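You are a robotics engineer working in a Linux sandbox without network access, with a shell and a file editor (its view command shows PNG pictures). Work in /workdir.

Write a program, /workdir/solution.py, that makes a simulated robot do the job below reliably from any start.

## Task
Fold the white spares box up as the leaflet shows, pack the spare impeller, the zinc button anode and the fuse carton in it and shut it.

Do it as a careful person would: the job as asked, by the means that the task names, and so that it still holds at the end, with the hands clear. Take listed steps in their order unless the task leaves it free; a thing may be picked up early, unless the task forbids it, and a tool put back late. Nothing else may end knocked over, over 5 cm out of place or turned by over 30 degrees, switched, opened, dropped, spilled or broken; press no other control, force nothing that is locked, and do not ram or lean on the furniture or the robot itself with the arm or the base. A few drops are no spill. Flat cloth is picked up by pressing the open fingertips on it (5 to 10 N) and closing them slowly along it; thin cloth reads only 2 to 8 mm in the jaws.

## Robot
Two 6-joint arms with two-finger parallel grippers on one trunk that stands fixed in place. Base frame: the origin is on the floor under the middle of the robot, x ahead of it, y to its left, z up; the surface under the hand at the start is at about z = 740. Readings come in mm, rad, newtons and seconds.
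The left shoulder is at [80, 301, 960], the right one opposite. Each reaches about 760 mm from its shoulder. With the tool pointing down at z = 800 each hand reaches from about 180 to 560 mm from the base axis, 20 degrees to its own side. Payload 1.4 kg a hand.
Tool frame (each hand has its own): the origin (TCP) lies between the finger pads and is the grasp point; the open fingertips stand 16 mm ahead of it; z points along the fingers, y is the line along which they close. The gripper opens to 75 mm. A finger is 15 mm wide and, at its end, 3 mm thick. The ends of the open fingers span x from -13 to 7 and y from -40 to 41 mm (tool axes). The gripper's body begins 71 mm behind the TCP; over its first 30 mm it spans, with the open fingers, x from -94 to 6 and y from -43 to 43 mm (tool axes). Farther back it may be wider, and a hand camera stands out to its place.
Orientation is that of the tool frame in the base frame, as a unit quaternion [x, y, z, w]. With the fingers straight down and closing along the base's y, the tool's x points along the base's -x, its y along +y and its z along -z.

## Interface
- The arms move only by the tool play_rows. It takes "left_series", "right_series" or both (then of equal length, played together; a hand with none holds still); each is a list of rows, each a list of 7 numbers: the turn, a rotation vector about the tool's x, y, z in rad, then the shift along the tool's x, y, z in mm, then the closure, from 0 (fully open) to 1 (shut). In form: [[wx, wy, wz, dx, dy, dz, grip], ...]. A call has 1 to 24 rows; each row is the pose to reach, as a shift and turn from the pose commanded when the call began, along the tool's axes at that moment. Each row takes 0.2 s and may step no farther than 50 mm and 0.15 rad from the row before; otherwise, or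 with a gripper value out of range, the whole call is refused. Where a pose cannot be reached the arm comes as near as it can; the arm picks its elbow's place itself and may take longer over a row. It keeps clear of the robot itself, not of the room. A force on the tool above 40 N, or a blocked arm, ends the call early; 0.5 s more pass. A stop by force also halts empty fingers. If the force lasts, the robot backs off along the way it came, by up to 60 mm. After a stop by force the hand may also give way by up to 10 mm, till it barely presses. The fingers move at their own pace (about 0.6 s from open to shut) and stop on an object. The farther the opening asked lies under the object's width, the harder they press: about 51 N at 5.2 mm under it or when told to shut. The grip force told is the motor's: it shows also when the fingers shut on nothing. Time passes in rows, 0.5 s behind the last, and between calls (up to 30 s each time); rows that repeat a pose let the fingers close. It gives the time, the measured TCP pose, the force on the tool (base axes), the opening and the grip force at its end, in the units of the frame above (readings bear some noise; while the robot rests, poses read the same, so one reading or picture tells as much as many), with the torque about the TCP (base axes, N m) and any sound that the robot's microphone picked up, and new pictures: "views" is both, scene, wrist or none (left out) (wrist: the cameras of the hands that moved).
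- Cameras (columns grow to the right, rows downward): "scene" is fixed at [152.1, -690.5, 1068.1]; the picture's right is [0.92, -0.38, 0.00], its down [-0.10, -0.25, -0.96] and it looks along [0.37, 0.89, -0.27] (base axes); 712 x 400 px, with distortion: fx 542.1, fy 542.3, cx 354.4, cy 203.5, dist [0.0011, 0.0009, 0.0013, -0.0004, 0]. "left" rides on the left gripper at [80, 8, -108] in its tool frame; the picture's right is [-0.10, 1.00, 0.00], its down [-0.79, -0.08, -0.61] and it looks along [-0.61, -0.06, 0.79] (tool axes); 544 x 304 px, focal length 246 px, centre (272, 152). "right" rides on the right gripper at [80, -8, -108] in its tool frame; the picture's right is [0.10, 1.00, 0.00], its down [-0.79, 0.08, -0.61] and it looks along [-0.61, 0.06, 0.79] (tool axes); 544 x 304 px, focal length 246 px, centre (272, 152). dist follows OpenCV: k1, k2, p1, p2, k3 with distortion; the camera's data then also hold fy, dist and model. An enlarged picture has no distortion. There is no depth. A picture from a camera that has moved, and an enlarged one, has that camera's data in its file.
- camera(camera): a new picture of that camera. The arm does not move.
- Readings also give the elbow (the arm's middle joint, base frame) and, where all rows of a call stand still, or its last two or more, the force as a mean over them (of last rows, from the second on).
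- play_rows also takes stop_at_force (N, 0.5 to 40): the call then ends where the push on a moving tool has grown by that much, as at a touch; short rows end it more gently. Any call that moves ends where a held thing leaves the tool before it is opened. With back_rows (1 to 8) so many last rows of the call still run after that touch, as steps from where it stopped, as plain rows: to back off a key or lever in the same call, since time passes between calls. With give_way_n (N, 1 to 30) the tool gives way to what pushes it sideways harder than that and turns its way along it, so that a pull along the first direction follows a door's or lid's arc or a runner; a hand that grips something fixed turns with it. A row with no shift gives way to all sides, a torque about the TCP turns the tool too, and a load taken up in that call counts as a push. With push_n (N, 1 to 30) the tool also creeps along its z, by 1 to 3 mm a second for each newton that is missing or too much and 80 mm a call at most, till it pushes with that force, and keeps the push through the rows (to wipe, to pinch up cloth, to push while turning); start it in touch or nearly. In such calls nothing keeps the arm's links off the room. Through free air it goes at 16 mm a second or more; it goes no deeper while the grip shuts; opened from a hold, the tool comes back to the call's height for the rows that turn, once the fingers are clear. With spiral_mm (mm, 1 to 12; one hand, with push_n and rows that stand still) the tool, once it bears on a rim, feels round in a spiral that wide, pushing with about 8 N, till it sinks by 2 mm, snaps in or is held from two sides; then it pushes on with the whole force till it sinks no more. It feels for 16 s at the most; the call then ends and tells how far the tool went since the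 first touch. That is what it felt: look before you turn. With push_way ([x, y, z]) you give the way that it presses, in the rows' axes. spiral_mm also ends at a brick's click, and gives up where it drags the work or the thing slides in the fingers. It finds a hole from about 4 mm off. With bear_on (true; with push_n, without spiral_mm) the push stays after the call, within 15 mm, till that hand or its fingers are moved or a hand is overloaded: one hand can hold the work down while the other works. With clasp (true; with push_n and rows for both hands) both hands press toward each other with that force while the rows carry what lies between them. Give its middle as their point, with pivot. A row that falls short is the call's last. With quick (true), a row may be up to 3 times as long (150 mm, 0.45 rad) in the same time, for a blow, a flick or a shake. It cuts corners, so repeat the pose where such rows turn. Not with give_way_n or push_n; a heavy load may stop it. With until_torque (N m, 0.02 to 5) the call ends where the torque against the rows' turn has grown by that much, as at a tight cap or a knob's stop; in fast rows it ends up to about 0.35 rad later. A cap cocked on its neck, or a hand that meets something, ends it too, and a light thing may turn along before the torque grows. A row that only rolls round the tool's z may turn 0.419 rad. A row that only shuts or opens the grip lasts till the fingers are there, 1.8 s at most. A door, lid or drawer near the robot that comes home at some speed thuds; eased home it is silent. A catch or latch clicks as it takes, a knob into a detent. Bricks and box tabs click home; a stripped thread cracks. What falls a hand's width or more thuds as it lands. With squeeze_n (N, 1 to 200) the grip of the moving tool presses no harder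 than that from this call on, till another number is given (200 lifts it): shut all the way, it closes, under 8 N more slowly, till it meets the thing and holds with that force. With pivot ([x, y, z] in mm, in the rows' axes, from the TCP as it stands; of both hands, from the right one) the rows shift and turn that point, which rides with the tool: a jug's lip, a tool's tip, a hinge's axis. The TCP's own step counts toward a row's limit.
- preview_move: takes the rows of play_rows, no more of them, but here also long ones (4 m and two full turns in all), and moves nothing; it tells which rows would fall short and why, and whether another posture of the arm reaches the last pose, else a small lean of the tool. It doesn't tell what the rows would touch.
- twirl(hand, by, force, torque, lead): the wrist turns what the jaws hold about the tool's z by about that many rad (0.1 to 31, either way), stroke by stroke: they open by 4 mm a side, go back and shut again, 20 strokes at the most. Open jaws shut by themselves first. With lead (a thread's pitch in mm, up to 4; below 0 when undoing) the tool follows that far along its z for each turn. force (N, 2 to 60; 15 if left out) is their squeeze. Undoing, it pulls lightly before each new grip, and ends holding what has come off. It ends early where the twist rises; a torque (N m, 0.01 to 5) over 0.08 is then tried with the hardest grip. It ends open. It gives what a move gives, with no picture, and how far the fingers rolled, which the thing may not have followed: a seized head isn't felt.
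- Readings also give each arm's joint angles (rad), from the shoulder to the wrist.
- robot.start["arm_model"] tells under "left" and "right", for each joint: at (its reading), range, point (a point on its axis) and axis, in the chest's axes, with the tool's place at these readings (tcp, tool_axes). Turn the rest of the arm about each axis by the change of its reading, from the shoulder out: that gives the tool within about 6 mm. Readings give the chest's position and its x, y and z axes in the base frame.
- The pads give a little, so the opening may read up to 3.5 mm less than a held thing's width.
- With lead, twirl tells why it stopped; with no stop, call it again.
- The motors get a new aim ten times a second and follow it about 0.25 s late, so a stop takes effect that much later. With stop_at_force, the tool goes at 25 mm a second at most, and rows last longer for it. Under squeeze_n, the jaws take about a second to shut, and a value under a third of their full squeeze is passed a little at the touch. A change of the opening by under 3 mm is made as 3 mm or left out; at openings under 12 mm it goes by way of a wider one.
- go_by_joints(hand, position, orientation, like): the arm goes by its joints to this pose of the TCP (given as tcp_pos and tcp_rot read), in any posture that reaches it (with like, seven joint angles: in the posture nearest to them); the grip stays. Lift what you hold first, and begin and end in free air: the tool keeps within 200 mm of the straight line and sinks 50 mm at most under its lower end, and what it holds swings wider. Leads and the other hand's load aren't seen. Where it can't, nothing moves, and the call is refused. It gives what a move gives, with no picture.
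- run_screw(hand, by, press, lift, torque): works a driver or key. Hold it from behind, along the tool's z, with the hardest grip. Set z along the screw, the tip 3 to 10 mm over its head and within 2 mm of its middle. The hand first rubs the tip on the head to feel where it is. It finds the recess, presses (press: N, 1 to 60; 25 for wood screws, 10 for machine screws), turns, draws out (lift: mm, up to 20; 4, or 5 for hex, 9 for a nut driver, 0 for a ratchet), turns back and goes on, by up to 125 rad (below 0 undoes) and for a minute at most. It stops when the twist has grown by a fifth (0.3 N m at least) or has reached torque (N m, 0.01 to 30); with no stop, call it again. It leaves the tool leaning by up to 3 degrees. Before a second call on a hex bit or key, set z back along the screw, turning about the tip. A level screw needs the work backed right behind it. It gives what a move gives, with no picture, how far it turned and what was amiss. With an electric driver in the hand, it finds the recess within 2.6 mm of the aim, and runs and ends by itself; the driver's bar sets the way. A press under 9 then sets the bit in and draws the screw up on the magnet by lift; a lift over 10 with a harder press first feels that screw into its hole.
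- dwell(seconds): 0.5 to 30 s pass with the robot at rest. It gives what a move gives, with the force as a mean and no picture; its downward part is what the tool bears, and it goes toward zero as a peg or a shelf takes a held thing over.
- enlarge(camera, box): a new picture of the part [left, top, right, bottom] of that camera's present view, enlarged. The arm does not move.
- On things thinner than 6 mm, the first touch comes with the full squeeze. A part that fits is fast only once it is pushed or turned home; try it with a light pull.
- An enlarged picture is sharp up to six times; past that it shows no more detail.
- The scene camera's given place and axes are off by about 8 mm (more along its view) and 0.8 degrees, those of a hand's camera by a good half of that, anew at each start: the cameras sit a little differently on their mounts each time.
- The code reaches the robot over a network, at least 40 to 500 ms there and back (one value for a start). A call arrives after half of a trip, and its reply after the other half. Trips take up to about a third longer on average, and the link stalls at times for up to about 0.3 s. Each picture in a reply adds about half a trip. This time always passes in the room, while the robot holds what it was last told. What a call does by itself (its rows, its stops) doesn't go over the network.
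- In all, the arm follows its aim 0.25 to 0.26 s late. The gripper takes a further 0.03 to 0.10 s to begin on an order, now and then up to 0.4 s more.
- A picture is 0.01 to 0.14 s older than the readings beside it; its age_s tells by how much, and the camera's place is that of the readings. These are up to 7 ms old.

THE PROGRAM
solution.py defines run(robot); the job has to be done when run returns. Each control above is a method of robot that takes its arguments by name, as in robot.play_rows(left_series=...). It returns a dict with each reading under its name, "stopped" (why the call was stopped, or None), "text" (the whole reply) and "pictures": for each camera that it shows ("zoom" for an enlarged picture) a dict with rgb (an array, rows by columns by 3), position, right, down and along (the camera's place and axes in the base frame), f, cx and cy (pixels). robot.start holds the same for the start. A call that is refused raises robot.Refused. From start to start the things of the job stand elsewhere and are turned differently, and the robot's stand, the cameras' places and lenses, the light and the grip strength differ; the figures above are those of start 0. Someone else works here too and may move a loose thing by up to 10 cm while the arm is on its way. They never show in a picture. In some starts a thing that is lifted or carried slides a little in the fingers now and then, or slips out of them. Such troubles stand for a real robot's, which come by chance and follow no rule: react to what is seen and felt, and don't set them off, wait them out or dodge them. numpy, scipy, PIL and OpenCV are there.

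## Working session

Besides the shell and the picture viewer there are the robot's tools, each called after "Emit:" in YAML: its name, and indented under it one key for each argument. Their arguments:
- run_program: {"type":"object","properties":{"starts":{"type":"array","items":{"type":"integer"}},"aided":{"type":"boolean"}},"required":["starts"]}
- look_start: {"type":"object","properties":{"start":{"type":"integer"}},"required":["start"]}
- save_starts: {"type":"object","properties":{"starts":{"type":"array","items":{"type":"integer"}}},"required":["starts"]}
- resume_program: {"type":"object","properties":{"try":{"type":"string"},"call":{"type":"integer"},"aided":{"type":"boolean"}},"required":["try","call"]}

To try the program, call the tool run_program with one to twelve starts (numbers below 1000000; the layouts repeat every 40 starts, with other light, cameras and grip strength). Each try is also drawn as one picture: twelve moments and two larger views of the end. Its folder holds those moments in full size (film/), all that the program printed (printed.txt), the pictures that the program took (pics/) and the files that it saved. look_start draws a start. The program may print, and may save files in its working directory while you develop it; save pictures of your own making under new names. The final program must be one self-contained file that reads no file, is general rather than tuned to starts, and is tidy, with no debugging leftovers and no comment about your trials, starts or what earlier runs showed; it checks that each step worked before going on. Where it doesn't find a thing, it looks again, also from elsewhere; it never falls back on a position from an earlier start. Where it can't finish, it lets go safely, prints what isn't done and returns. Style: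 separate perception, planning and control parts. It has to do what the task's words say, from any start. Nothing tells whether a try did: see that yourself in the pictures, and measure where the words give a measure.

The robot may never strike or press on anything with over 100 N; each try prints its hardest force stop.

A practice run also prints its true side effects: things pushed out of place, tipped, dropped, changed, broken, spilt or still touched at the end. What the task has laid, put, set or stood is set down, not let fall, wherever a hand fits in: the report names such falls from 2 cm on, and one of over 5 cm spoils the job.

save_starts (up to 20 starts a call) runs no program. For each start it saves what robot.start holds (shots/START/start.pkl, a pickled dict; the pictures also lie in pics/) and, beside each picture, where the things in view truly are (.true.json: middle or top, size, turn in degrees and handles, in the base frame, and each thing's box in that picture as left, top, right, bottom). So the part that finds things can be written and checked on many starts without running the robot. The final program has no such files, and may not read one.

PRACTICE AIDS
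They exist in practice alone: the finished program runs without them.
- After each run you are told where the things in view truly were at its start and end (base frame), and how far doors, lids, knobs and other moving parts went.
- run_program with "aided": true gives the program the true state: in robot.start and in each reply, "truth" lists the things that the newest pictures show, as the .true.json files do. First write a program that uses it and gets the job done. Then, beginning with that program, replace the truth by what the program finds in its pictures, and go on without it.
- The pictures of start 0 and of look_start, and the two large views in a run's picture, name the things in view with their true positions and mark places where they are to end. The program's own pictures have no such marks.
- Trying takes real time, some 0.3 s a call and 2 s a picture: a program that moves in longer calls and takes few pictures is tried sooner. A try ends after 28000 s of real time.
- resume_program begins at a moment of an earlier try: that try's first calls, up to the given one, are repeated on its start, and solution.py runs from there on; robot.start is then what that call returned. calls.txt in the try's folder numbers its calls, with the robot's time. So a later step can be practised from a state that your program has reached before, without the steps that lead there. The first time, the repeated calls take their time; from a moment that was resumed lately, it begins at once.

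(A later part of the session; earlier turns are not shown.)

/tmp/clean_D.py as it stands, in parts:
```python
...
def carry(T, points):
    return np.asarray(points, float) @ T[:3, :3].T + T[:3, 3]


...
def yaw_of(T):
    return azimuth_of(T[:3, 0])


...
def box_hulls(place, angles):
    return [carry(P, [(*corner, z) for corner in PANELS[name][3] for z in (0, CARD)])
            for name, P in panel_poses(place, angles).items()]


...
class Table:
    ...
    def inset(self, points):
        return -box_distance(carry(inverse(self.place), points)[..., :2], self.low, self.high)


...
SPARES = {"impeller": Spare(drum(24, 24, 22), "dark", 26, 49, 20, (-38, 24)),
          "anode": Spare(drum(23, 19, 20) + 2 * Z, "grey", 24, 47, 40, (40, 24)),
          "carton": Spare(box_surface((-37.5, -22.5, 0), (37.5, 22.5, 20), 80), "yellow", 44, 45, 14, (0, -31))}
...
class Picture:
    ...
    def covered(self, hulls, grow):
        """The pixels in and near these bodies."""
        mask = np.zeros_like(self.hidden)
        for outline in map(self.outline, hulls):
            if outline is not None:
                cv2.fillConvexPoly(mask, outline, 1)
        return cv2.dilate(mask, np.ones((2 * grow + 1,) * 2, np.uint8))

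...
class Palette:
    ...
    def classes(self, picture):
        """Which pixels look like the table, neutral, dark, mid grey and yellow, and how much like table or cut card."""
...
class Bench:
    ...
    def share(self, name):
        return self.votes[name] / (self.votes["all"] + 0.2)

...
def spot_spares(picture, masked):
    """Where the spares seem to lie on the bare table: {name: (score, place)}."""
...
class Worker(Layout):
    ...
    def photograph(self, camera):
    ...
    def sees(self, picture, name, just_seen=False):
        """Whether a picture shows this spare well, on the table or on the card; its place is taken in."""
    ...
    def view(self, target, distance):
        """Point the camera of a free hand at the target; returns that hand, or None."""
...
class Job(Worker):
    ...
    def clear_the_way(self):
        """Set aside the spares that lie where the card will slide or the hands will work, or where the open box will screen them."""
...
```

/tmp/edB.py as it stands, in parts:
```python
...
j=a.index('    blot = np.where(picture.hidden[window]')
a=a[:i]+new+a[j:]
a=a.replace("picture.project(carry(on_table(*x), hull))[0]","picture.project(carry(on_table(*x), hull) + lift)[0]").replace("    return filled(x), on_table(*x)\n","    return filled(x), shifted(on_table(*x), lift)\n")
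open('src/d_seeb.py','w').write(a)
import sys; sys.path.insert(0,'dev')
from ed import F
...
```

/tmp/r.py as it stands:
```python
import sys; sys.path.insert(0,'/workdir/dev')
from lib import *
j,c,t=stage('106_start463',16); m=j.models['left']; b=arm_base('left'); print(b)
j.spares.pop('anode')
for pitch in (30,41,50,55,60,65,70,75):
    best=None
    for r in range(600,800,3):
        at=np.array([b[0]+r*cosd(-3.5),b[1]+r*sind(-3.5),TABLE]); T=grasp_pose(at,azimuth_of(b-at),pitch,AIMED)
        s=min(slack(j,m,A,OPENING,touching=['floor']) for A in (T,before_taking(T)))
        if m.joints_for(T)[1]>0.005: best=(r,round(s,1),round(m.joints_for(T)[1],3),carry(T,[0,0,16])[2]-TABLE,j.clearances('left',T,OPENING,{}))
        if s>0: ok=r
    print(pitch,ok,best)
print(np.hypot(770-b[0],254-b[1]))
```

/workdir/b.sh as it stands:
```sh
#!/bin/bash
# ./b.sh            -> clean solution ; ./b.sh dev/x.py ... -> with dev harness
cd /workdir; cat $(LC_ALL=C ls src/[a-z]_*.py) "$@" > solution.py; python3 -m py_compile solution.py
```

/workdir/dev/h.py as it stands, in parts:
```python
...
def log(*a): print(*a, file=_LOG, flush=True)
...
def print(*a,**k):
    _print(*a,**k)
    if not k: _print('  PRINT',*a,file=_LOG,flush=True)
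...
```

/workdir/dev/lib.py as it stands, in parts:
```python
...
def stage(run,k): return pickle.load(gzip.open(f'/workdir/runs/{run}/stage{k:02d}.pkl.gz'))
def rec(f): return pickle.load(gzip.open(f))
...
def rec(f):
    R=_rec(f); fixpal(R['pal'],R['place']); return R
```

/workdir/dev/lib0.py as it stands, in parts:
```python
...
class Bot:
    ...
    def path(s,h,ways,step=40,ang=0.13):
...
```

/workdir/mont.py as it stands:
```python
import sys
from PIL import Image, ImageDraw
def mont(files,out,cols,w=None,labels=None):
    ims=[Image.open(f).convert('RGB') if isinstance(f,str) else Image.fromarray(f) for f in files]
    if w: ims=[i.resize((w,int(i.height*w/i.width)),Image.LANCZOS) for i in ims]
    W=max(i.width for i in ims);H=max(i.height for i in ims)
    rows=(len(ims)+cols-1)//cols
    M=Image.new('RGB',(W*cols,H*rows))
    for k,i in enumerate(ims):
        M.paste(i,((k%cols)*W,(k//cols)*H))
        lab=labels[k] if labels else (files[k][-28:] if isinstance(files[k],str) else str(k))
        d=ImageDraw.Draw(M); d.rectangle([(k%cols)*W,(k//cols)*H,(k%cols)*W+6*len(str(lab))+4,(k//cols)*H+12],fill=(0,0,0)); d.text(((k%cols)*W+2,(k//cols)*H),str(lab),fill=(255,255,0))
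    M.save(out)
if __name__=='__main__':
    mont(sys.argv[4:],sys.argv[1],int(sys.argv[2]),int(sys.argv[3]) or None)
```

```bash
cd /workdir; cat dev/h.py; cat dev/r.py; cat dev/lib.py; ls dev; ls -d runs/*start*29 runs/*start*69 runs/*start109 runs/*start149 runs/*start189 2>/dev/null | tr '\n' ' '
```

```text
# ---------------- development harness ----------------
import pickle, os, sys, time, types, traceback, gzip
np.set_printoptions(precision=1, suppress=True, linewidth=220)
MID = None; TRIES = 2; RESUME = None; UNTIL = None; TRUST = False
_LOG = open('log.txt', 'w')
def log(*a): print(*a, file=_LOG, flush=True)
_m = types.ModuleType('sol'); sys.modules['sol'] = _m
def _export():
    for k, v in list(globals().items()):
        if isinstance(v, type) and not v.__module__.startswith(('scipy', 'numpy')): v.__module__ = 'sol'; setattr(_m, k, v)
CENTRES={'':('floor',(0,0)),'right back ear':('back ear+',(123,102.6)),'left back ear':('back ear-',(-123,102.6)),'right lid wing':('wing+',(112.3,204.6)),'left lid wing':('wing-',(-112.3,204.6)),'back wall':('back',(0,103.2)),'right side':('side+',(123.1,0)),'left side':('side-',(-123.1,0)),'lid':('lid',(0,201.3)),'inner wall':('inner',(0,-162.5)),'wall top':('top',(0,-133.1)),'front wall':('front',(0,-103.2)),'lid flap':('flap',(0,294.7)),'right front ear':('front ear+',(123,-102.5)),'left front ear':('front ear-',(-123,-102.5))}
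ITEMS={'spare impeller':'impeller','zinc button anode':'anode','fuse carton':'carton'}
def short(k): return k.replace(' ear','E').replace('front','f').replace('back','b').replace('side','s').replace('wing','w').replace('inner','in')
def _felt(self, hand):
    """The force that the fingertip exerts, from how far the soft joints have given way."""
    give = self.told[hand] - self.trim[hand] - self.joints(hand)
    spring = tip_jacobian(hand, self.joints(hand)).T / STIFFNESS[:, None]
    return np.linalg.lstsq(spring / DRAG[:, None], give / DRAG, rcond=None)[0]

Arms.felt=_felt
class Truth:
    def __init__(s): s.B=None; s.ang=dict.fromkeys(CREASES,0.0); s.W=np.eye(4); s.items={}; s.fresh=set(); s.tilt=0
    def update(s,L):
        T={t['name'].replace('white spares box','').strip():t for t in L}
        for k,n in ITEMS.items():
            if k in T: s.items[n]=(T[k]['centre'],T[k].get('yaw',0),T[k].get('tilt',0))
        if '' in T:
            s.tilt=T[''].get('tilt',0)
            s.B=on_table(*T['']['centre'][:2],T['']['yaw'])
        fresh={CENTRES[k][0] for k,t in T.items() if 'now' in t and k in CENTRES}
        for k,t in T.items():
            if 'now' in t and k in CENTRES: s.ang[CENTRES[k][0]]=t['now']
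        s.fresh|=fresh
        seen=[(CENTRES[k],t['centre']) for k,t in T.items() if k in CENTRES]
        if len(seen)>2 and s.B is not None:
            free=[n for n in('back','lid','side+','side-','front','top') if n not in fresh]
            x0=np.r_[s.B[:2,3],yaw_of(s.B),[s.ang[n] for n in free]]
            def f(x):
                P=panel_poses(on_table(*x[:3]),{**s.ang,**dict(zip(free,x[3:]))})
                return np.r_[np.concatenate([carry(P[n],[*c,1.5])-q for (n,c),q in seen]),0.05*(x-x0)]
            s.B=on_table(*least_squares(f,x0).x[:3])
class Counted:
    def __init__(s,robot,calls=0): s.inner=robot; s.calls=calls; s.start=robot.start; s.Refused=robot.Refused; s.truth=Truth()
    def __getattr__(s,n):
        f=getattr(s.inner,n)
        def g(**k):
            s.calls+=1; r=f(**k)
            if n=='camera' and r.get('truth'): s.truth.update(r['truth'])
            for l in r.get('text','').split('\n'):
                if l and not re.match(r' *(clock|left_|right_|chest|left joints|right joints|stops so far)',l) and n not in('camera','enlarge'): log('   TEXT',s.calls,l.replace('hand out of reach, approached as far as the arm can','OOR').replace('the arm would meet','meets').replace('(the readings are from after the stop); the commanded pose is now the measured one','')[:170])
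            return r
        return g
def pl(T): return f"({T[0,3]:.0f},{T[1,3]:.0f},{yaw_of(T):.1f})"
def angs(a,keys=None): return ' '.join(f"{short(k)}={v:.0f}" for k,v in a.items() if (abs(v)>2.5 if keys is None else k in keys))
def wrap_method(cls,name):
    def deco(f):
        old=getattr(cls,name); setattr(cls,name,lambda self,*a,**k:f(old,self,*a,**k)); return f
    return deco
LOOKS=[]
_locate_box=locate_box
def locate_box(pictures,place,angles,before,loose):
    st=_locate_box(pictures,place,angles,before,loose); LOOKS.append((list(pictures),place,dict(angles),dict(before),st)); return st
@wrap_method(Job,'set_down')
def _sd(old,j,T,place):
    if LOOKS and len(LOOKS[-1][0])==1: f=LOOKS[-1][4]; log('  glance',j.arms.robot.calls,f"mis {f.misfit():.2f}",np.array(gap(f.shape.place,j.place)))
    old(j,T,place)
def slim(p):
    q=copy.copy(p); q.classes=None; return q
@wrap_method(Worker,'look')
def _look(old,j,hands,subject=(),doubt=1.0):
    r=j.arms.robot; t=r.truth; t.fresh=set(); LOOKS.clear(); t0=time.process_time()
    try: old(j,hands,subject,doubt)
    finally:
        if LOOKS:
            pics,place,angles,bef,fit=LOOKS[-1]; st=fit.shape; s=f"  look {r.calls} {hands[0][0]}{len(pics)} {pl(st.place)} mis {fit.misfit():.2f} d{Doubt(st,subject,j.loose(),pics).left().max():.1f} {angs(st.angles,subject)} [{time.process_time()-t0:.0f}s]"
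            if t.B is not None:
                D=inverse(t.W@t.B)@st.place; s+=f" err({D[0,3]:.1f},{D[1,3]:.1f},{yaw_of(D):.1f}) "+' '.join(f"{short(k)}:{st.angles[k]:.0f}/{t.ang[k]:.0f}" for k in CREASES if k in t.fresh and(abs(st.angles[k]-t.ang[k])>3.5 or k in subject))+(f' tilt{t.tilt}' if t.tilt else '')
            log(s)
            with gzip.open(f'look{r.calls:04d}.pkl.gz','wb',compresslevel=1) as f: pickle.dump(dict(pics=[slim(p) for p in pics],pal=j.palettes,place=place,angles=angles,before=bef,state=(st.place,st.angles),B=None if t.B is None else t.W@t.B,ang=dict(t.ang),fresh=set(t.fresh)),f)
    if TRUST and t.B is not None: j.set_place(t.W@t.B); j.angles.update({k:t.ang[k] for k in t.fresh})
@wrap_method(Worker,'see_spares')
def _see(old,j,p,*x):
    f=old(j,p,*x); t=j.arms.robot.truth
    with gzip.open(f'spare{j.arms.robot.calls:04d}.pkl.gz','wb',compresslevel=1) as g: pickle.dump(dict(pic=slim(p),pal=j.palettes,place=j.place,angles=dict(j.angles),packed=set(j.packed),found=f,spares=dict(j.spares),true={n:(carry(t.W,v[0]),v[1],v[2]) for n,v in t.items.items()}),g)
    log('  spares',j.arms.robot.calls,p.camera[0],*[f"{n}{pl(j.spares[n])}"+(f" err{(j.spares[n][:3,3]-carry(t.W,t.items[n][0]))[:2]}" if n in t.items else '') for n in f]); return f
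@wrap_method(Worker,'perform')
def _perform(old,j,script):
    c=j.arms.robot.calls
    try: old(j,script)
    finally: log('  script',getattr(script,'name',''),f"{c}-{j.arms.robot.calls}",f"w{j.arms.width(script.hand):.1f}")
_sinit=Script.__init__
def _named(self,*a,**k): _sinit(self,*a,**k); self.name=sys._getframe(1).f_code.co_name
Script.__init__=_named
_print=print
def print(*a,**k):
    _print(*a,**k)
    if not k: _print('  PRINT',*a,file=_LOG,flush=True)
@wrap_method(Arms,'ease')
def _ease(old,a,h):
    f=np.array(a.reply[h+'_wrist_force']); old(a,h); log('   hold reads',f,'->',np.array(a.reply[h+'_wrist_force']),'push',a.push[h])
@wrap_method(Job,'grasp')
def _grasp(old,j,name,plan):
    tr=old(j,name,plan); log('  grasp',name,j.arms.robot.calls,tr and (tr.hand,pl(tr.take),round(np.degrees(np.arccos(-tr.take[2,2]))),'->',pl(tr.put),round(j.arms.width(tr.hand),1))); return tr
@wrap_method(Job,'calibrate')
def _cal(old,j,hand,count):
    c=j.arms.robot.calls; p=old(j,hand,count); t=j.arms.robot.truth
    if t.B is not None: t.W=j.place@inverse(t.B)
    log('  calibrate',hand,f"{c}-{j.arms.robot.calls}",pl(j.place),'true',t.B is not None and pl(t.B),'misfit',round(j.calibration.solve(1),2),'tips',j.calibration.fingertips.get(hand) is not None); return p
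SENT=[]; PEEK=[]; SPLIT=[0]
def peek(a,tag=''):
    r=a.robot; t=r.truth; t.fresh=set()
    for c in PEEK[0]: r.camera(camera=c)
    log('    peek',r.calls,tag,pl(t.W@t.B),' '.join(f"{short(k)}={t.ang[k]:.1f}" for k in PEEK[1] if k in t.fresh),f'tilt{t.tilt}' if t.tilt else '',*[f"{h[0]}:d{(a.at(h)-a.goal(h))[:3,3].round().astype(int)} r{np.degrees(spin_of((inverse(a.goal(h))@a.at(h))[:3,:3])).round().astype(int)} f{a.felt(h).round().astype(int)} w{a.width(h):.1f} g{a.reply[h+'_gripper_force']:.0f}" for h in PEEK[2]])
@wrap_method(Arms,'move')
def _move(old,a,ways,*x,**k):
    if PEEK and SPLIT[0] and len(ways)==1:
        (h,w),=ways.items()
        for i in range(0,len(w),SPLIT[0]): old(a,{h:w[i:i+SPLIT[0]]},*x,**k); peek(a)
        return
    old(a,ways,*x,**k)
    if PEEK: peek(a)
@wrap_method(Arms,'send')
def _send(old,a,orders,o):
    try: return old(a,orders,o)
    finally: SENT.append((a.robot.calls,{h:(a.at(h),a.goal(h),a.felt(h),a.width(h),a.push[h],np.array(a.reply[h+'_wrist_force'])) for h in HANDS},list(orders)))
def checkpoint(j,k):
    r=j.arms.robot; reply=j.arms.reply; j.arms.robot=None; j.arms.reply={k:v for k,v in reply.items() if k not in('pictures','truth')}
    try:
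        with gzip.open(f'stage{k:02d}.pkl.gz','wb',compresslevel=1) as f: pickle.dump((j,r.calls,r.truth),f)
    finally: j.arms.robot=r; j.arms.reply=reply
def run(robot):
    _export(); first=0
    if RESUME:
        opts=[(f,pickle.load(gzip.open(f))) for f in ['/workdir/runs/%s/stage%02d.pkl.gz'%x for x in RESUME]]
        name,(job,calls,truth)=min(opts,key=lambda o:abs(o[1][0].arms.reply['clock']-robot.start['clock'])+100*np.abs(np.array(o[1][0].arms.reply['left_joint angles'])-robot.start['left_joint angles']).sum())
        log('resumed',name); job.__dict__.setdefault('packed',set()); job.__dict__.setdefault('glimpses',{})
        pass; job.arms.robot=Counted(robot,calls); job.arms.robot.truth=truth; job.arms.reply=robot.start; job.__dict__.setdefault('locked',()); job.arms.__dict__.setdefault('carried',None); first=int(name.split('stage')[1][:2])+1
        for pal in job.palettes.values():
            if not hasattr(pal,'patch'): pal.patch=job.place[:3,3]+[(x,y,0) for x in range(-60,451,12) for y in range(-400,401,12)]
        if isinstance(job.site,tuple): job.site=job.site[0]
        if MID:
            for h in HANDS: job.arms.take_up(h); job.arms.grip[h]=closure(job.arms.width(h)); job.arms.anchor(h)
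            job.held,job.busy,job.seen=None,set(),False; MID(job)
        keep=job.angles; job.angles=dict.fromkeys(CREASES,0.0); job.sites=plan_sites(job,job.models); job.angles=keep
        log('  sites',' | '.join(f"{n} {pl(s.place)}={s.score:.0f}" for n,s in job.sites.items()))
    else: job=Job(Arms(Counted(robot)))
    r=job.arms.robot; what='start'
    try:
        for k,(what,action) in enumerate(job.stages()):
            if k<first: continue
            if UNTIL is not None and k>UNTIL: break
            log(f"STAGE {k} {what} call {r.calls} clock {job.arms.reply['clock']:.0f} {time.strftime('%H:%M:%S')}"); job.persist(action,TRIES)
            if k==0: log('  leaflet',pl(job.leaflet),'table',yaw_of(job.table.place),job.table.low,job.table.high,' | '.join(f"{n} {pl(s.place)}={s.score:.0f}" for n,s in job.sites.items()))
            checkpoint(job,k); log('  saved',k,r.calls)
        else: print('ALL DONE',r.calls); log('ALL DONE',angs(job.angles),'TRUE',angs(r.truth.ang))
        if UNTIL is None: job.withdraw()
    except Exception as e:
        print('FAILED',what,r.calls,repr(e)[:200]); log('FAILED',what,traceback.format_exc()[-900:])
    pickle.dump(SENT,open('sent.pkl','wb'))
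@wrap_method(Job,'feel_table')
def _feel(old,j,h,T):
    r=old(j,h,T); log('   felt table',j.arms.robot.calls,(j.arms.at(h)-T)[:3,3],j.arms.felt(h)); return r
TRIES=6
RESUME=[('106_start463',16)]
def MID(j):
    j.spares['anode']=on_table(770,254,0)
UNTIL=17
import sys,pickle,json,glob,os,numpy as np,cv2
_G={'__name__':'sol'}; exec(compile(''.join(open(f).read() for f in sorted(glob.glob(os.environ.get('SRC','/workdir/src')+'/[a-z]_*.py'))),'src','exec'),_G); globals().update({k:v for k,v in _G.items() if not k.startswith('__')})
np.set_printoptions(precision=2,suppress=True,linewidth=200)
def start(s): return pickle.load(open(f'/workdir/shots/{s}/start.pkl','rb'))
def things(s):
    T={}
    for f in glob.glob(f'/workdir/shots/{s}/pics/*.true.json'):
        for t in json.load(open(f))['things']: T[t['name'].replace('white spares box','').strip()]=t
    return T
def loadpic(f):
    c=json.load(open(f.replace('.png','.json'))); c['rgb']=cv2.imread(f)[:,:,::-1]; return Picture(c,os.path.basename(f)[4:-4])
import types as _t,gzip
_m=_t.ModuleType('sol'); _m.__dict__.update(_G); sys.modules['sol']=_m
class Truth: pass
_m.Truth=Truth
for _k,_v in list(_G.items()):
    if isinstance(_v,type) and not _v.__module__.startswith(('scipy','numpy')): _v.__module__='sol'
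def stage(run,k): return pickle.load(gzip.open(f'/workdir/runs/{run}/stage{k:02d}.pkl.gz'))
def rec(f): return pickle.load(gzip.open(f))
def fixpal(pals,place):
    for pal in pals.values():
        if not hasattr(pal,'patch'):
            patch = place[:3, 3] + [(x, y, 0) for x in range(-450, 451, 12) for y in range(-450, 451, 12) if np.hypot(x, y) < 450]
            pal.patch = patch[(patch - place[:3, 3]) @ unit(place[:3, 3] * SIDEWAYS) > -60]
_rec=rec
def rec(f):
    R=_rec(f); fixpal(R['pal'],R['place']); return R
balls.npy
bm.py
bm2.py
bm3.py
bm4.py
cal.py
common.py
drop.py
dups.py
e1.py
e10.py
e11.py
e12.py
e13.py
e14.py
e15.py
e16.py
e17.py
e2.py
e3.py
e4.py
e5.py
e6.py
e7.py
e8.py
e9.py
ed.py
feas.py
fit0.py
fr.py
h.py
jc.py
jc2.py
kin0.py
kin1.py
lay.py
lg.sh
lib.py
lib0.py
loo.py
mock.py
mock2.py
pk.py
placed.py
pr0.py
pr1.py
pr2.py
pr3.py
pr4.py
prof.py
r.py
rect.py
se.py
sent.py
site1.py
sites.py
sites2.py
sl.sh
slip.py
stiff.py
sv.py
t.py
t2.py
t3.py
t_sp0.py
t_sp1.py
td.py
tl.py
top.py
tr.py
tr2.py
vc.py
verify.py
vl.py
vs.py
vw.py
x1.py
x2.py
runs/047_start29 runs/049_start29 runs/066_start69 runs/073_start109 runs/076_start109 runs/090_start189 runs/092_start229 runs/097_start269 runs/099_start269 runs/100_start329 runs/103_start429 runs/106_start469 runs/111_start469 runs/113_start529 runs/114_start1029 
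```

```bash
cd /workdir; grep -n "class Bench" src/*.py; cat src/d_seeb.py | sed -n 1,260p
```

```text
src/d_seeb.py:53:class Bench:

def log_colour(rgb):
    """For each pixel: red against green, green against blue, and brightness, all as logarithms."""
    g = np.log(cv2.GaussianBlur(rgb, (0, 0), 0.8).astype(np.float32) + 4)
    return np.dstack([g[..., 0] - g[..., 1], g[..., 1] - g[..., 2], g.mean(-1)])


class Palette:
    """How one camera renders the white card and the table, learnt from pictures of the flat blank."""

    def __init__(self, pictures, place):
        rim, outward = BLANK_RIM
        around = rim + 22 * outward - CARD * Z

        def colour(points):
            points = carry(place, points)
            return np.median(np.vstack([sample(log_colour(p.rgb), p.project(points)[0])[p.clear(points)] for p in pictures]), 0)

        self.white, self.table = colour(rim - 15 * outward), colour(around[~on_blank(around, 12)])
        patch = place[:3, 3] + [(x, y, 0) for x in range(-450, 451, 12) for y in range(-450, 451, 12) if np.hypot(x, y) < 450]
        self.patch = patch[(patch - place[:3, 3]) @ unit(place[:3, 3] * SIDEWAYS) > -60]  # where the table is sure to be

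    def tints(self, colour):
        """How warm a colour is, from 0 for the card to 1 for the table, and how far it is off the line between the two."""
        red, yellow = np.moveaxis((colour - self.white)[..., :2], -1, 0)
        warm = (red + yellow) / (self.table - self.white)[:2].sum()
        return warm, yellow - red - warm * ((self.table - self.white) @ (-1, 1, 0))

    def follow_light(self, picture, colour):
        """Take the table's tint afresh from a picture that shows enough of it."""
        samples = sample(colour, picture.project(self.patch)[0])[picture.clear(self.patch)]
        warm, hue = self.tints(samples)
        samples = samples[(np.abs(warm - 1.05) < 0.45) & (np.abs(hue) < 0.1)]
        if len(samples) > 100:
            self.table = np.r_[np.median(samples, 0)[:2], self.table[2]]

    def classes(self, picture):
        """Which pixels look like the table, neutral, dark, mid grey and yellow, and how much like table or cut card."""
        colour = log_colour(picture.rgb)
        self.follow_light(picture, colour)
        warm, hue = self.tints(colour)
        hue, (red, yellow, _) = cv2.GaussianBlur(hue, (0, 0), 1.5), np.moveaxis(colour - self.white, -1, 0)
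        level = colour[..., 2] - self.table[2]
        neutral = (np.abs(warm) < 0.45) & (np.abs(hue) < 0.2)
        streak = cv2.morphologyEx(warm.clip(0) - 0.7 * level, cv2.MORPH_TOPHAT, np.ones((7, 7), np.uint8))
        olive = 5 * (hue - 0.03).clip(0)  # shaded card takes on the tint of the walls
        brown = np.maximum((warm - olive - 0.25) / 0.45, (streak - 0.1) / 0.4).clip(0, 1).astype(np.float32)
        table = (warm > 0.55) & (warm < 1.6) & (np.abs(hue) < 0.06) & (level > -1.0)
        return {"brown": brown, "table": table, "bare": np.abs(hue) < 0.035, "neutral": neutral, "dark": (level < -0.5) & ~table,
                "grey": neutral & (level > -0.5), "yellow": (yellow > 0.45) & (hue > 0.3) & (red < 0.38 * yellow)}


class Bench:
    """A plan of the table, from the votes of many pictures."""

    CELL, LOW, SHAPE = 5.0, np.array([-200.0, -900.0]), (250, 360)

    def __init__(self, blank):
        self.blank = blank
        self.grid = np.stack(np.meshgrid(*map(np.arange, self.SHAPE), indexing="ij"), -1) * self.CELL + self.LOW
        self.points = np.concatenate([self.grid, np.full(self.SHAPE + (1,), TABLE)], -1)
        self.votes = {name: np.zeros(self.SHAPE, np.float32) for name in ("all", "table", "neutral")}

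    def add(self, picture):
        rays = self.points - picture.pose[:3, 3]
        steep = -rays[..., 2] / np.linalg.norm(rays, axis=-1)
        weight = picture.clear(self.points) * (steep > 0.2) * steep
        card = on_blank(carry(inverse(self.blank), self.points), 8)
        pixels = picture.project(self.points)[0]
        self.votes["all"] += weight * ~card
        for name, image in (("table", picture.classes["table"] & picture.classes["bare"]), ("neutral", picture.classes["neutral"])):
            self.votes[name] += weight * ~card * sample(image.astype(np.float32), pixels)

    def share(self, name):
        return self.votes[name] / (self.votes["all"] + 0.2)

    def leaflet(self):
        """The middle of the leaflet's foot, with x pointing to its back."""
        half = LEAFLET_SIZE[0] / 2
        x, y = np.meshgrid(*[np.arange(-50, 51) * self.CELL] * 2, indexing="ij")
        body = ((x > 0) & (x < 90) & (np.abs(y) < half)).astype(np.float32)
        around = ((x > -35) & (x < 25) & (np.abs(y) < half + 35)) * (1 - body)
        table, neutral = self.share("table"), self.share("neutral")
        found = []
        for yaw in range(-80, 81, 2):
            M = cv2.getRotationMatrix2D((50, 50), yaw, 1)
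            score = sum(cv2.filter2D(image, -1, cv2.warpAffine(kernel.astype(np.float32), M, (101, 101)), borderType=cv2.BORDER_CONSTANT)
                        for image, kernel in ((neutral - 3 * table, body), (2 * table - neutral, around)))
            score[np.hypot(*np.moveaxis(self.grid, -1, 0)) < 380] = -np.inf
            i = np.unravel_index(score.argmax(), score.shape)
            found.append((float(score[i]) / body.sum(), *self.grid[i], yaw))
        score, x, y, yaw = max(found)
        return on_table(x, y, yaw) if score > 0.5 else None

    def outline(self):
        """The rectangle that the table fills."""
        seen = self.votes["all"] / (self.votes["all"] + 0.2)
        evidence = self.share("table") + self.share("neutral") - 0.6 * seen
        away = np.linalg.norm(self.grid - self.blank[:2, 3], axis=-1)

        def totals(along, within, start):
            """The running total of the evidence, cell by cell along an axis."""
            bins = np.clip((along[within] - start) / self.CELL + 1, 0, 400).astype(int)
            return np.cumsum(np.bincount(bins, evidence[within], 401))

        found, cells = [], int(Table.WIDTH / self.CELL)
        for yaw in range(-60, 61, 2):
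            x, y = np.moveaxis(self.grid @ turn(Z, yaw)[:2, :2], -1, 0)
            x0, y0 = self.blank[:2, 3] @ turn(Z, yaw)[:2, :2]
            inward = totals(-x, away < 480, 60 - x0)
            near = x0 - 60 - self.CELL * inward.argmax()
            across = totals(y, (x > near + 20) & (x < near + 400), y0 - 1000)
            found.append((inward.max() - 3 * abs(yaw), yaw, near, y0 - 1000 + self.CELL * (across[cells:] - across[:-cells]).argmax()))
        return Table(*max(found)[1:])


def closed(mask, size):
    """The mask with its gaps up to this size filled."""
    return cv2.morphologyEx(mask.astype(np.float32), cv2.MORPH_CLOSE, cv2.getStructuringElement(cv2.MORPH_ELLIPSE, (int(size) | 1,) * 2))


class Overhead:
    """A picture laid out as a plan of what lies at some height over the table; masked pixels and flat rays tell nothing."""

    def __init__(self, picture, masked, low, high, cell, height, steep):
        self.grid = np.stack(np.meshgrid(*map(np.arange, low, high, (cell, cell)), indexing="ij"), -1)
        points = np.concatenate([self.grid, np.full(self.grid.shape[:2] + (1,), TABLE + height)], -1)
        rays, self.pixels = points - picture.pose[:3, 3], picture.project(points)[0]
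        self.seen = picture.shows(points) & (self.plan(masked) == 0) & (-rays[..., 2] > steep * np.linalg.norm(rays, axis=-1))
        self.radius = np.hypot(*np.meshgrid(*[np.arange(-18, 19) * cell] * 2))

    def plan(self, image):
        return sample(image.astype(np.float32), self.pixels)

    def mean(self, plan, inner, outer):
        """The mean over a ring around each cell."""
        kernel = ((self.radius >= inner) & (self.radius <= outer)).astype(np.float32)
        return cv2.filter2D((plan * self.seen).astype(np.float32), -1, kernel / kernel.sum(), borderType=cv2.BORDER_CONSTANT)

    def best(self, score):
        i = np.unravel_index(score.argmax(), score.shape)
        return float(score[i]), on_table(*self.grid[i], 0)


def spot_spares(picture, masked):
    """Where the spares seem to lie on the bare table: {name: (score, place)}."""
    view = Overhead(picture, masked, (-160, -850), (860, 850), 4.0, 12, 0.3)
    plan, mean = {name: view.plan(image) for name, image in picture.classes.items()}, view.mean
    other, found, plan["dark"] = 1 - plan["table"], {}, closed(plan["dark"] * view.seen, 5)
    far = np.min([np.linalg.norm(view.grid - arm_base(hand)[:2], axis=-1) for hand in HANDS], 0) > 740
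    for name, (_, colour, *_) in SPARES.items():
        if name == "carton":
            score = np.minimum(2.5 * mean(plan[colour], 0, 30), mean(other, 0, 22)) - 2.5 * mean(other, 56, 70)
        else:
            score = mean(plan[colour], 0, 19) - 2.5 * mean(other, 42, 56)
        found[name] = view.best(score - 1.5 * np.maximum(0, 0.6 - mean(plan["table"], 44, 66)) - far)
    return {name: spot for name, spot in found.items() if spot[0] > 0.45}


def spot_on_card(picture, masked, name, cards):
    """Where a spare lies on or beside these flat panels, by the looks of its top; or None."""
    def off_card(points):
        return np.min([beside(panel, (points - P[:2, 3]) @ P[:2, :2]) for panel, P in cards.items()], 0)

    corners = np.vstack([carry(P, [(*corner, 0) for corner in PANELS[panel][3]]) for panel, P in cards.items()])[:, :2]
    view = Overhead(picture, masked, corners.min(0) - 60, corners.max(0) + 60, 1.5, CARD + 20, 0.7)
    (red, yellow, level), mean, classes = np.moveaxis(view.plan(log_colour(picture.rgb)), -1, 0), view.mean, picture.classes
    printed = closed(~classes["grey"] & ~classes["table"] & (masked == 0), 13) > 0
    if name == "carton":  # yellow with a black band
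        score = np.minimum(2 * mean(view.plan(classes["yellow"]), 0, 27), mean(view.plan(printed), 0, 22)) - 0.2
    elif name == "impeller":  # a brass hub in a black body
        score = (mean(red + yellow, 5, 8) - mean(red + yellow, 11, 16)) * mean(view.plan(classes["dark"]), 11, 16) ** 2
    else:  # a smooth grey disc with a bore and a sharp rim
        body, slope = mean(level, 11, 17), np.minimum(np.hypot(*np.gradient(level)), 0.05)
        flaws = 2 * np.sqrt(np.abs(mean(level ** 2, 11, 17) - body ** 2)) + mean(1 - view.plan(classes["neutral"]), 0, 17)
        score = np.minimum(body - mean(level, 0, 2), 0.4) + 10 * (mean(slope, 18, 24) - mean(slope, 12, 16)) - flaws
    score, place = view.best(score * (mean(1, 0, 20) > 0.95) * (off_card(view.grid) < 30))
    if score < 0.36:
        return None
    place = shifted(place, CARD * Z * (off_card(place[:2, 3]) < 0))
    return fit_spare(picture, printed, name, place)[1] if name == "carton" else place


def fit_spare(picture, blot, name, place):
    """Fit a spare's hull to the pixels that may be its own: (the part of the hull that they fill, place)."""
    hull, zoom, lift = SPARES[name].hull, 2, (place[2, 3] - TABLE) * Z
    corners = picture.project(carry(place, drum(52 if name == "carton" else 36, 52 if name == "carton" else 36, 22)))[0]
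    low, high = np.clip([corners.min(0), corners.max(0) + 1], 0, picture.size).astype(int)
    window = np.s_[low[1]:high[1], low[0]:high[0]]
    blot = blot[window] & (picture.covered([carry(place, 1.4 * drum(38, 38, 16))], 0)[window] > 0)
    blot = np.where(picture.hidden[window], 0.5, blot)  # what is behind the robot counts neither for it nor against it
    blot = cv2.resize(blot.astype(np.float32), None, fx=zoom, fy=zoom)
    if name == "impeller":
        blot = closed(blot, 0.5 * (high - low).mean())
    blot = cv2.GaussianBlur(blot, (0, 0), 0.08 * (high - low).mean())

    def filled(x):
        pixels = (picture.project(carry(on_table(*x), hull) + lift)[0] - low + 0.5) * zoom - 0.5
        outline = cv2.convexHull(np.round(8 * pixels).astype(np.int32))
        shape = cv2.fillConvexPoly(np.zeros(blot.shape, np.uint8), outline, 255, cv2.LINE_AA, 3) / 255.0
        return float((blot * shape).sum() / max(shape.sum(), cv2.contourArea(outline) / 64))

    x = max((np.array([*place[:2, 3], yaw]) for yaw in (range(0, 180, 12) if name == "carton" else [0])), key=filled)
    moves = np.vstack([np.zeros(3)] + [s * e for e in np.diag([1, 1, 1.5])[:3 if name == "carton" else 2] for s in (1, -1)])
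    for step in (4, 4, 2, 2, 2, 1, 1, 1, 1, 0.5, 0.5, 0.5):
        x = max(x + step * moves, key=filled)
    return filled(x), shifted(on_table(*x), lift)
```

```bash
cd /workdir; for r in 103_start429 106_start469 111_start469 113_start529; do echo $r; grep -E "leaflet|grasp" runs/$r/log.txt | cut -c1-230; done; cat > dev/r.py <<'E'
TRIES=6
UNTIL=1
E
./b.sh dev/h.py dev/r.py
```

```text
103_start429
  leaflet (540,-290,-24.0) table -44.0 [ 131.9 -560.3] [771.9 739.7] tray (372,10,6.0)=18 | lid (358,-0,6.0)=24 | wing- (428,-188,-6.0)=23 | wing+ (414,-180,6.0)=24 | flap (414,-160,-12.0)=24 | shut (372,-140,-12.0)=24
  grasp impeller 97 ('right', '(305,33,-100.9)', 20, '->', '(398,-439,157.6)', 48.3)
  grasp anode 117 ('left', '(560,-14,-161.8)', 41, '->', '(556,280,177.7)', 47.1)
  grasp impeller 525 ('right', '(393,-435,157.7)', 10, '->', '(332,-158,-102.2)', 48.3)
  grasp anode 546 ('left', '(560,278,177.4)', 41, '->', '(410,-168,77.7)', 47.1)
  grasp carton 560 None
  grasp carton 571 ('right', '(60,-464,102.0)', 34, '->', '(96,-604,47.6)', 44.9)
  grasp carton 591 ('right', '(102,-602,48.8)', 10, '->', '(380,-112,168.0)', 44.6)
106_start469
  leaflet (540,-285,-24.0) table -44.0 [ 125.8 -560.6] [765.8 739.4] tray (372,12,6.0)=16 | lid (372,20,6.0)=24 | wing- (428,-188,-6.0)=23 | wing+ (414,-180,6.0)=24 | flap (414,-160,-12.0)=24 | shut (372,-140,-12.0)=24
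  grasp impeller 97 ('right', '(303,30,-100.7)', 20, '->', '(398,-439,157.6)', 48.6)
111_start469
  leaflet (540,-285,-24.0) table -44.0 [ 125.6 -560.9] [765.6 739.1] tray (372,12,6.0)=16 | lid (372,20,6.0)=24 | wing- (474,-74,6.0)=21 | wing+ (456,-100,12.0)=24 | flap (456,-100,0.0)=24 | shut (414,-80,0.0)=24
  grasp impeller 125 ('right', '(303,34,-100.6)', 20, '->', '(398,-439,157.6)', 48.3)
  grasp anode 153 ('right', '(560,-15,-150.2)', 20, '->', '(398,-439,157.6)', 46.7)
  grasp impeller 190 ('right', '(342,-177,-131.1)', 20, '->', '(398,-439,157.6)', 48.3)
  grasp anode 209 ('right', '(551,-103,-132.7)', 10, '->', '(280,-540,107.5)', 47.0)
  grasp impeller 591 ('right', '(401,-441,157.5)', 20, '->', '(372,-110,-91.1)', 48.3)
  grasp impeller 614 ('right', '(391,-294,-179.1)', 0, '->', '(375,-107,-91.0)', 45.4)
  grasp anode 636 ('right', '(283,-551,131.2)', 0, '->', '(452,-105,-90.9)', 47.4)
  grasp anode 660 ('right', '(290,-552,132.4)', 0, '->', '(452,-111,-91.1)', 47.4)
  grasp carton 676 None
  grasp carton 687 ('right', '(62,-465,90.8)', 34, '->', '(56,-603,40.0)', 44.5)
  grasp carton 707 ('right', '(67,-597,40.5)', 20, '->', '(412,-49,178.7)', 44.8)
113_start529
  leaflet (610,160,12.0) table 0.0 [ 156.3 -552.6] [796.3 747.4] tray (386,-0,6.0)=24 | lid (372,20,6.0)=24 | wing- (456,-140,0.0)=24 | wing+ (456,-140,12.0)=24 | flap (442,-140,-6.0)=24 | shut (400,-120,-6.0)=24
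  grasp carton 70 ('right', '(496,-288,150.0)', 0, '->', '(501,-380,169.7)', 44.8)
  grasp impeller 419 ('left', '(458,508,-152.2)', 20, '->', '(358,-138,83.6)', 45.6)
  grasp impeller 443 ('right', '(367,-87,139.1)', 0, '->', '(363,-140,-96.0)', 48.2)
  grasp anode 466 ('left', '(356,537,-116.3)', 41, '->', '(439,-144,83.8)', 46.8)
  grasp anode 487 None
  grasp anode 501 None
```

```bash
cd /workdir; cat > dev/r.py <<'E'
TRIES=6
UNTIL=1
def _lay(j):
    j.clear_the_way()
    for name in SPARES:
        at=j.spares[name][:3,3].copy()
        for d in (280,350):
            h=j.view(at,d)
            if h: log('   sees',name,at,j.sees(j.photograph(h),name))
Job.lay_out=_lay
E
./b.sh dev/h.py dev/r.py; grep -n "class Table" -A32 src/*.py | cut -d- -f3-
```

```text
src/c_box.py:144:class Table:
    """The table's top: a rectangle with these limits along axes that are turned by yaw."""

    DEPTH, WIDTH = 640.0, 1300.0

    def __init__(self, yaw, near, right):
        self.place, self.low, self.high = on_table(0, 0, yaw), np.array([near, right]), np.array([near + self.DEPTH, right + self.WIDTH])
        self.hull = carry(self.place, box_surface((*self.low, -1), (*self.high, 0), 40))

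    def inset(self, points):
        return -box_distance(carry(inverse(self.place), points)[..., :2], self.low, self.high)


def drum(foot, top, height):
    return np.array([(r * cosd(a), r * sind(a), z) for r, z in ((foot, 0), (top, height)) for a in range(0, 360, 15)])


# hull: standing on the origin; width: what the jaws read on it; slot: its place (u, v) in the box.
Spare = collections.namedtuple("Spare", "hull colour radius width squeeze slot")
SPARES = {"impeller": Spare(drum(24, 24, 22), "dark", 26, 49, 20, (-38, 24)),
          "anode": Spare(drum(23, 19, 20) + 2 * Z, "grey", 24, 47, 40, (40, 24)),
          "carton": Spare(box_surface((-37.5, -22.5, 0), (37.5, 22.5, 20), 80), "yellow", 44, 45, 14, (0, -31))}
```

Emit:
run_program:
  starts: [1029]
  aided: true

```text
start 1029: the program ran to its end; ended at 396 s after 170 calls; force stops 0; side effects: none; picture: runs/115_start1029/film.png
truly, at the start (base frame, mm): white spares box middle [294.0, -216.0, 741.0], turned -55.0 degrees; spare impeller middle [310.0, 36.0, 751.0], turned -51.0 degrees; white spares box inside top [295.0, -215.0, 743.0], turned -55.0 degrees; zinc button anode middle [572.0, -14.0, 750.0], turned -95.0 degrees; white spares box right front ear middle [281.0, -376.0, 741.0], turned to -0.0 degrees (shut 90.0, open 0.0); white spares box left back ear middle [307.0, -56.0, 741.0], turned to 0.0 degrees (shut 90.0, open 0.0); white spares box right side middle [365.0, -317.0, 741.0], turned to 0.0 degrees (shut 90.0, open 0.0); white spares box left lid wing middle [396.0, -6.0, 741.0], turned to 0.0 degrees (shut 90.0, open 0.0); white spares box left side middle [223.0, -115.0, 741.0], turned to 0.0 degrees (shut 90.0, open 0.0); white spares box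 front wall middle [210.0, -275.0, 741.0], turned to -0.0 degrees (shut 90.0, open 0.0); white spares box wall top middle [185.0, -293.0, 741.0], turned to -0.0 degrees (shut 90.0, open 0.0); white spares box inner wall middle [161.0, -310.0, 741.0], turned to -0.0 degrees (shut 90.0, open 0.0); white spares box back wall middle [378.0, -156.0, 741.0], turned to -0.0 degrees (shut 90.0, open 0.0); white spares box right back ear middle [449.0, -257.0, 741.0], turned to 0.0 degrees (shut 90.0, open 0.0); white spares box lid middle [458.0, -100.0, 741.0], turned to 0.0 degrees (shut 90.0, open 0.0); white spares box left front ear middle [139.0, -174.0, 741.0], turned to -0.0 degrees (shut 90.0, open 0.0)
truly, at the end (base frame, mm): white spares box middle [294.0, -216.0, 741.0], turned -55.0 degrees; spare impeller middle [405.0, -437.0, 751.0], turned -152.0 degrees; zinc button anode middle [533.0, 317.0, 750.0], turned -110.0 degrees; fuse carton middle [65.0, -462.0, 750.0], turned 118.0 degrees; white spares box inner wall middle [161.0, -310.0, 741.0], turned to -0.0 degrees (shut 90.0, open 0.0); white spares box right front ear middle [281.0, -376.0, 741.0], turned to -0.0 degrees (shut 90.0, open 0.0); white spares box left lid wing middle [396.0, -6.0, 741.0], turned to 0.0 degrees (shut 90.0, open 0.0); white spares box right side middle [365.0, -317.0, 741.0], turned to 0.0 degrees (shut 90.0, open 0.0); white spares box lid flap middle [535.0, -46.0, 741.0], turned to 0.0 degrees (shut 90.0, open 0.0); fine line tape middle [262.0, -856.0, 749.0], turned -135.0 degrees; white spares box left back ear middle [307.0, -56.0, 741.0], turned to 0.0 degrees (shut 90.0, open 0.0)
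truly, parts that move: white spares box right front ear turns from 90 (shut) to 0 (open) degrees: -0 at the start, -0 to -0 on the way, -0 at the end; white spares box left back ear turns from 90 (shut) to 0 (open) degrees: 0 at the start, 0 to 0 on the way, 0 at the end; white spares box right side turns from 90 (shut) to 0 (open) degrees: 0 at the start, 0 to 0 on the way, 0 at the end; white spares box left lid wing turns from 90 (shut) to 0 (open) degrees: 0 at the start, 0 to 0 on the way, 0 at the end; white spares box left side turns from 90 (shut) to 0 (open) degrees: 0 at the start, 0 to 0 on the way, 0 at the end; white spares box front wall turns from 90 (shut) to 0 (open) degrees: -0 at the start, -0 to -0 on the way, -0 at the end; white spares box wall top turns from 90 (shut) to 0 (open) degrees: -0 at the start, -0 to -0 on the way, -0 at the end; white spares box inner wall turns from 90 (shut) to 0 (open) degrees: -0 at the start, -0 to -0 on the way, -0 at the end
```

```bash
cd /workdir; cut -c1-250 runs/115_start1029/log.txt | tail -40; ls runs/115_start1029; cat > /tmp/a1.py <<'E'
import sys; sys.path.insert(0,'/workdir/dev'); sys.path.insert(0,'/workdir')
from lib import *
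from mont import mont
j,_,_=stage('115_start1029',1)
b=j.bench
def plan(b,table,spares,extra=()):
    im=np.dstack([b.share('table'),b.share('neutral'),np.clip(b.votes['all'],0,1)*0.3]); im=(np.clip(im,0,1)*255).astype(np.uint8)
    im=cv2.resize(im,None,fx=3,fy=3,interpolation=cv2.INTER_NEAREST)
    P=lambda p:tuple(int(v) for v in (((np.array(p[:2])-b.LOW)/b.CELL+0.5)*3)[::-1])
    c=[carry(table.place,[x,y,0]) for x,y in ((table.low[0],table.low[1]),(table.low[0],table.high[1]),(table.high[0],table.high[1]),(table.high[0],table.low[1]))]
    cv2.polylines(im,[np.array([P(p) for p in c])],True,(255,255,255),1)
    for at in spares.values(): cv2.circle(im,P(at[:3,3]),14,(0,255,255),1)
    return im[::-1,::-1].copy()
ims=[plan(b,j.table,j.spares)]
print(yaw_of(j.table.place),j.table.low,j.table.inset(j.spares['anode'][:3,3]))
fs=sorted(glob.glob('/workdir/runs/115_start1029/spare*.pkl.gz'))[-6:]
pics=[]
for f in fs:
    R=rec(f); p=R['pic']; p.classes=R['pal'][p.camera].classes(p)
    im=p.rgb.copy(); im[p.blind>0]=im[p.blind>0]//2+np.array([0,0,100],np.uint8)
    t=(p.classes['table']*255).astype(np.uint8); g=(p.classes['grey']*255).astype(np.uint8)
    print(f[-16:],R['found'],{k:(round(v[0],2),v[1][:2,3]) for k,v in spot_spares(p,p.blind|p.covered(box_hulls(R['place'],R['angles']),3)).items()})
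    if 'anode' not in R['found'] and 'carton' not in R['found'] and 'impeller' not in R['found']: pics+= [im,np.dstack([t,g,g])]
mont(ims,'/tmp/m1.png',1); 
if pics: mont(pics,'/tmp/m2.png',2)
E
python3 /tmp/a1.py
```

```text
  spares 79 r impeller(307,33,0.0) err[ 3.9 -1.7]
  spares 81 r
  spares 83 r impeller(307,34,0.0) err[ 3.9 -0.2]
  spares 86 l impeller(304,35,0.0) err[1.4 0.3]
  spares 88 r
  spares 90 r
  spares 92 r
  spares 94 r
  spares 96 r
  spares 99 r anode(565,-13,0.0) err[-0.1  2.3]
  spares 103 l impeller(302,36,0.0) err[-1.1  0.8]
  spares 105 r
  spares 107 r
  spares 109 r carton(58,-459,115.5) err[-0.7  4.3]
  spares 111 l impeller(303,37,0.0) err[-0.1  2.3]
  spares 115 r anode(564,-14,0.0) err[-1.1  1.3]
  leaflet (540,-285,-24.0) table -24.000000000000004 [ 170.6 -721.7] [810.6 578.3] tray (372,14,6.8)=17 | lid (372,20,6.0)=24 | wing- (474,-74,6.0)=21 | wing+ (456,-100,12.0)=24 | flap (456,-100,0.0)=24 | shut (414,-80,0.0)=24
  saved 0 115
STAGE 1 lay the flat box within reach call 115 clock 266 02:51:06
  spares 118 l impeller(303,37,0.0) err[-0.1  2.3]
  spares 124 r impeller(304,38,0.0) err[0.4 2.8]
   felt table 126 [ 0.5 -3.5 -1.2] [ 0.6  1.4 -6.3]
  grasp impeller 127 ('right', '(303,33,-100.8)', 20, '->', '(398,-439,157.6)', 48.5)
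  spares 139 r anode(564,-14,0.0) err[-1.1  0.8]
  spares 146 l anode(566,-11,0.0) err[0.4 4.3]
   felt table 148 [-1.7  4.5 -0.6] [ 1.4 -0.4 -3.5]
  grasp anode 149 ('left', '(558,-13,-162.0)', 41, '->', '(516,320,-177.5)', 47.0)
  spares 160 r impeller(398,-438,0.0) err[-0.7  0.8]
   sees impeller [ 400. -440.  740.] True
  spares 162 r impeller(397,-440,0.0) err[-1.2 -2.2]
   sees impeller [ 400. -440.  740.] True
  spares 164 l
   sees anode [520. 320. 740.] False
  spares 166 l
   sees anode [520. 320. 740.] False
  spares 168 r carton(58,-462,113.2) err[-0.2  0.8]
   sees carton [  57.5 -459.   740. ] True
  spares 170 r carton(58,-463,114.0) err[-0.7  0.3]
   sees carton [  57.5 -459.   740. ] True
  saved 1 170
calls.txt
film
film.png
log.txt
pics
printed.txt
sent.pkl
solution.py
spare0055.pkl.gz
spare0057.pkl.gz
spare0059.pkl.gz
spare0061.pkl.gz
spare0063.pkl.gz
spare0065.pkl.gz
spare0070.pkl.gz
spare0072.pkl.gz
spare0077.pkl.gz
spare0079.pkl.gz
spare0081.pkl.gz
spare0083.pkl.gz
spare0086.pkl.gz
spare0088.pkl.gz
spare0090.pkl.gz
spare0092.pkl.gz
spare0094.pkl.gz
spare0096.pkl.gz
spare0099.pkl.gz
spare0103.pkl.gz
spare0105.pkl.gz
spare0107.pkl.gz
spare0109.pkl.gz
spare0111.pkl.gz
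spare0115.pkl.gz
spare0118.pkl.gz
spare0124.pkl.gz
spare0139.pkl.gz
spare0146.pkl.gz
spare0160.pkl.gz
spare0162.pkl.gz
spare0164.pkl.gz
spare0166.pkl.gz
spare0168.pkl.gz
spare0170.pkl.gz
stage00.pkl.gz
stage01.pkl.gz
-24.000000000000004 [ 170.64 -721.65] 74.51111028946781
spare0160.pkl.gz ['impeller'] {'impeller': (1.0, array([ 396., -438.]))}
spare0162.pkl.gz ['impeller'] {'impeller': (1.0, array([ 392., -442.]))}
spare0164.pkl.gz [] {}
spare0166.pkl.gz [] {}
spare0168.pkl.gz ['carton'] {'carton': (0.99, array([  52., -458.]))}
spare0170.pkl.gz ['carton'] {'carton': (0.97, array([  52., -458.]))}
```

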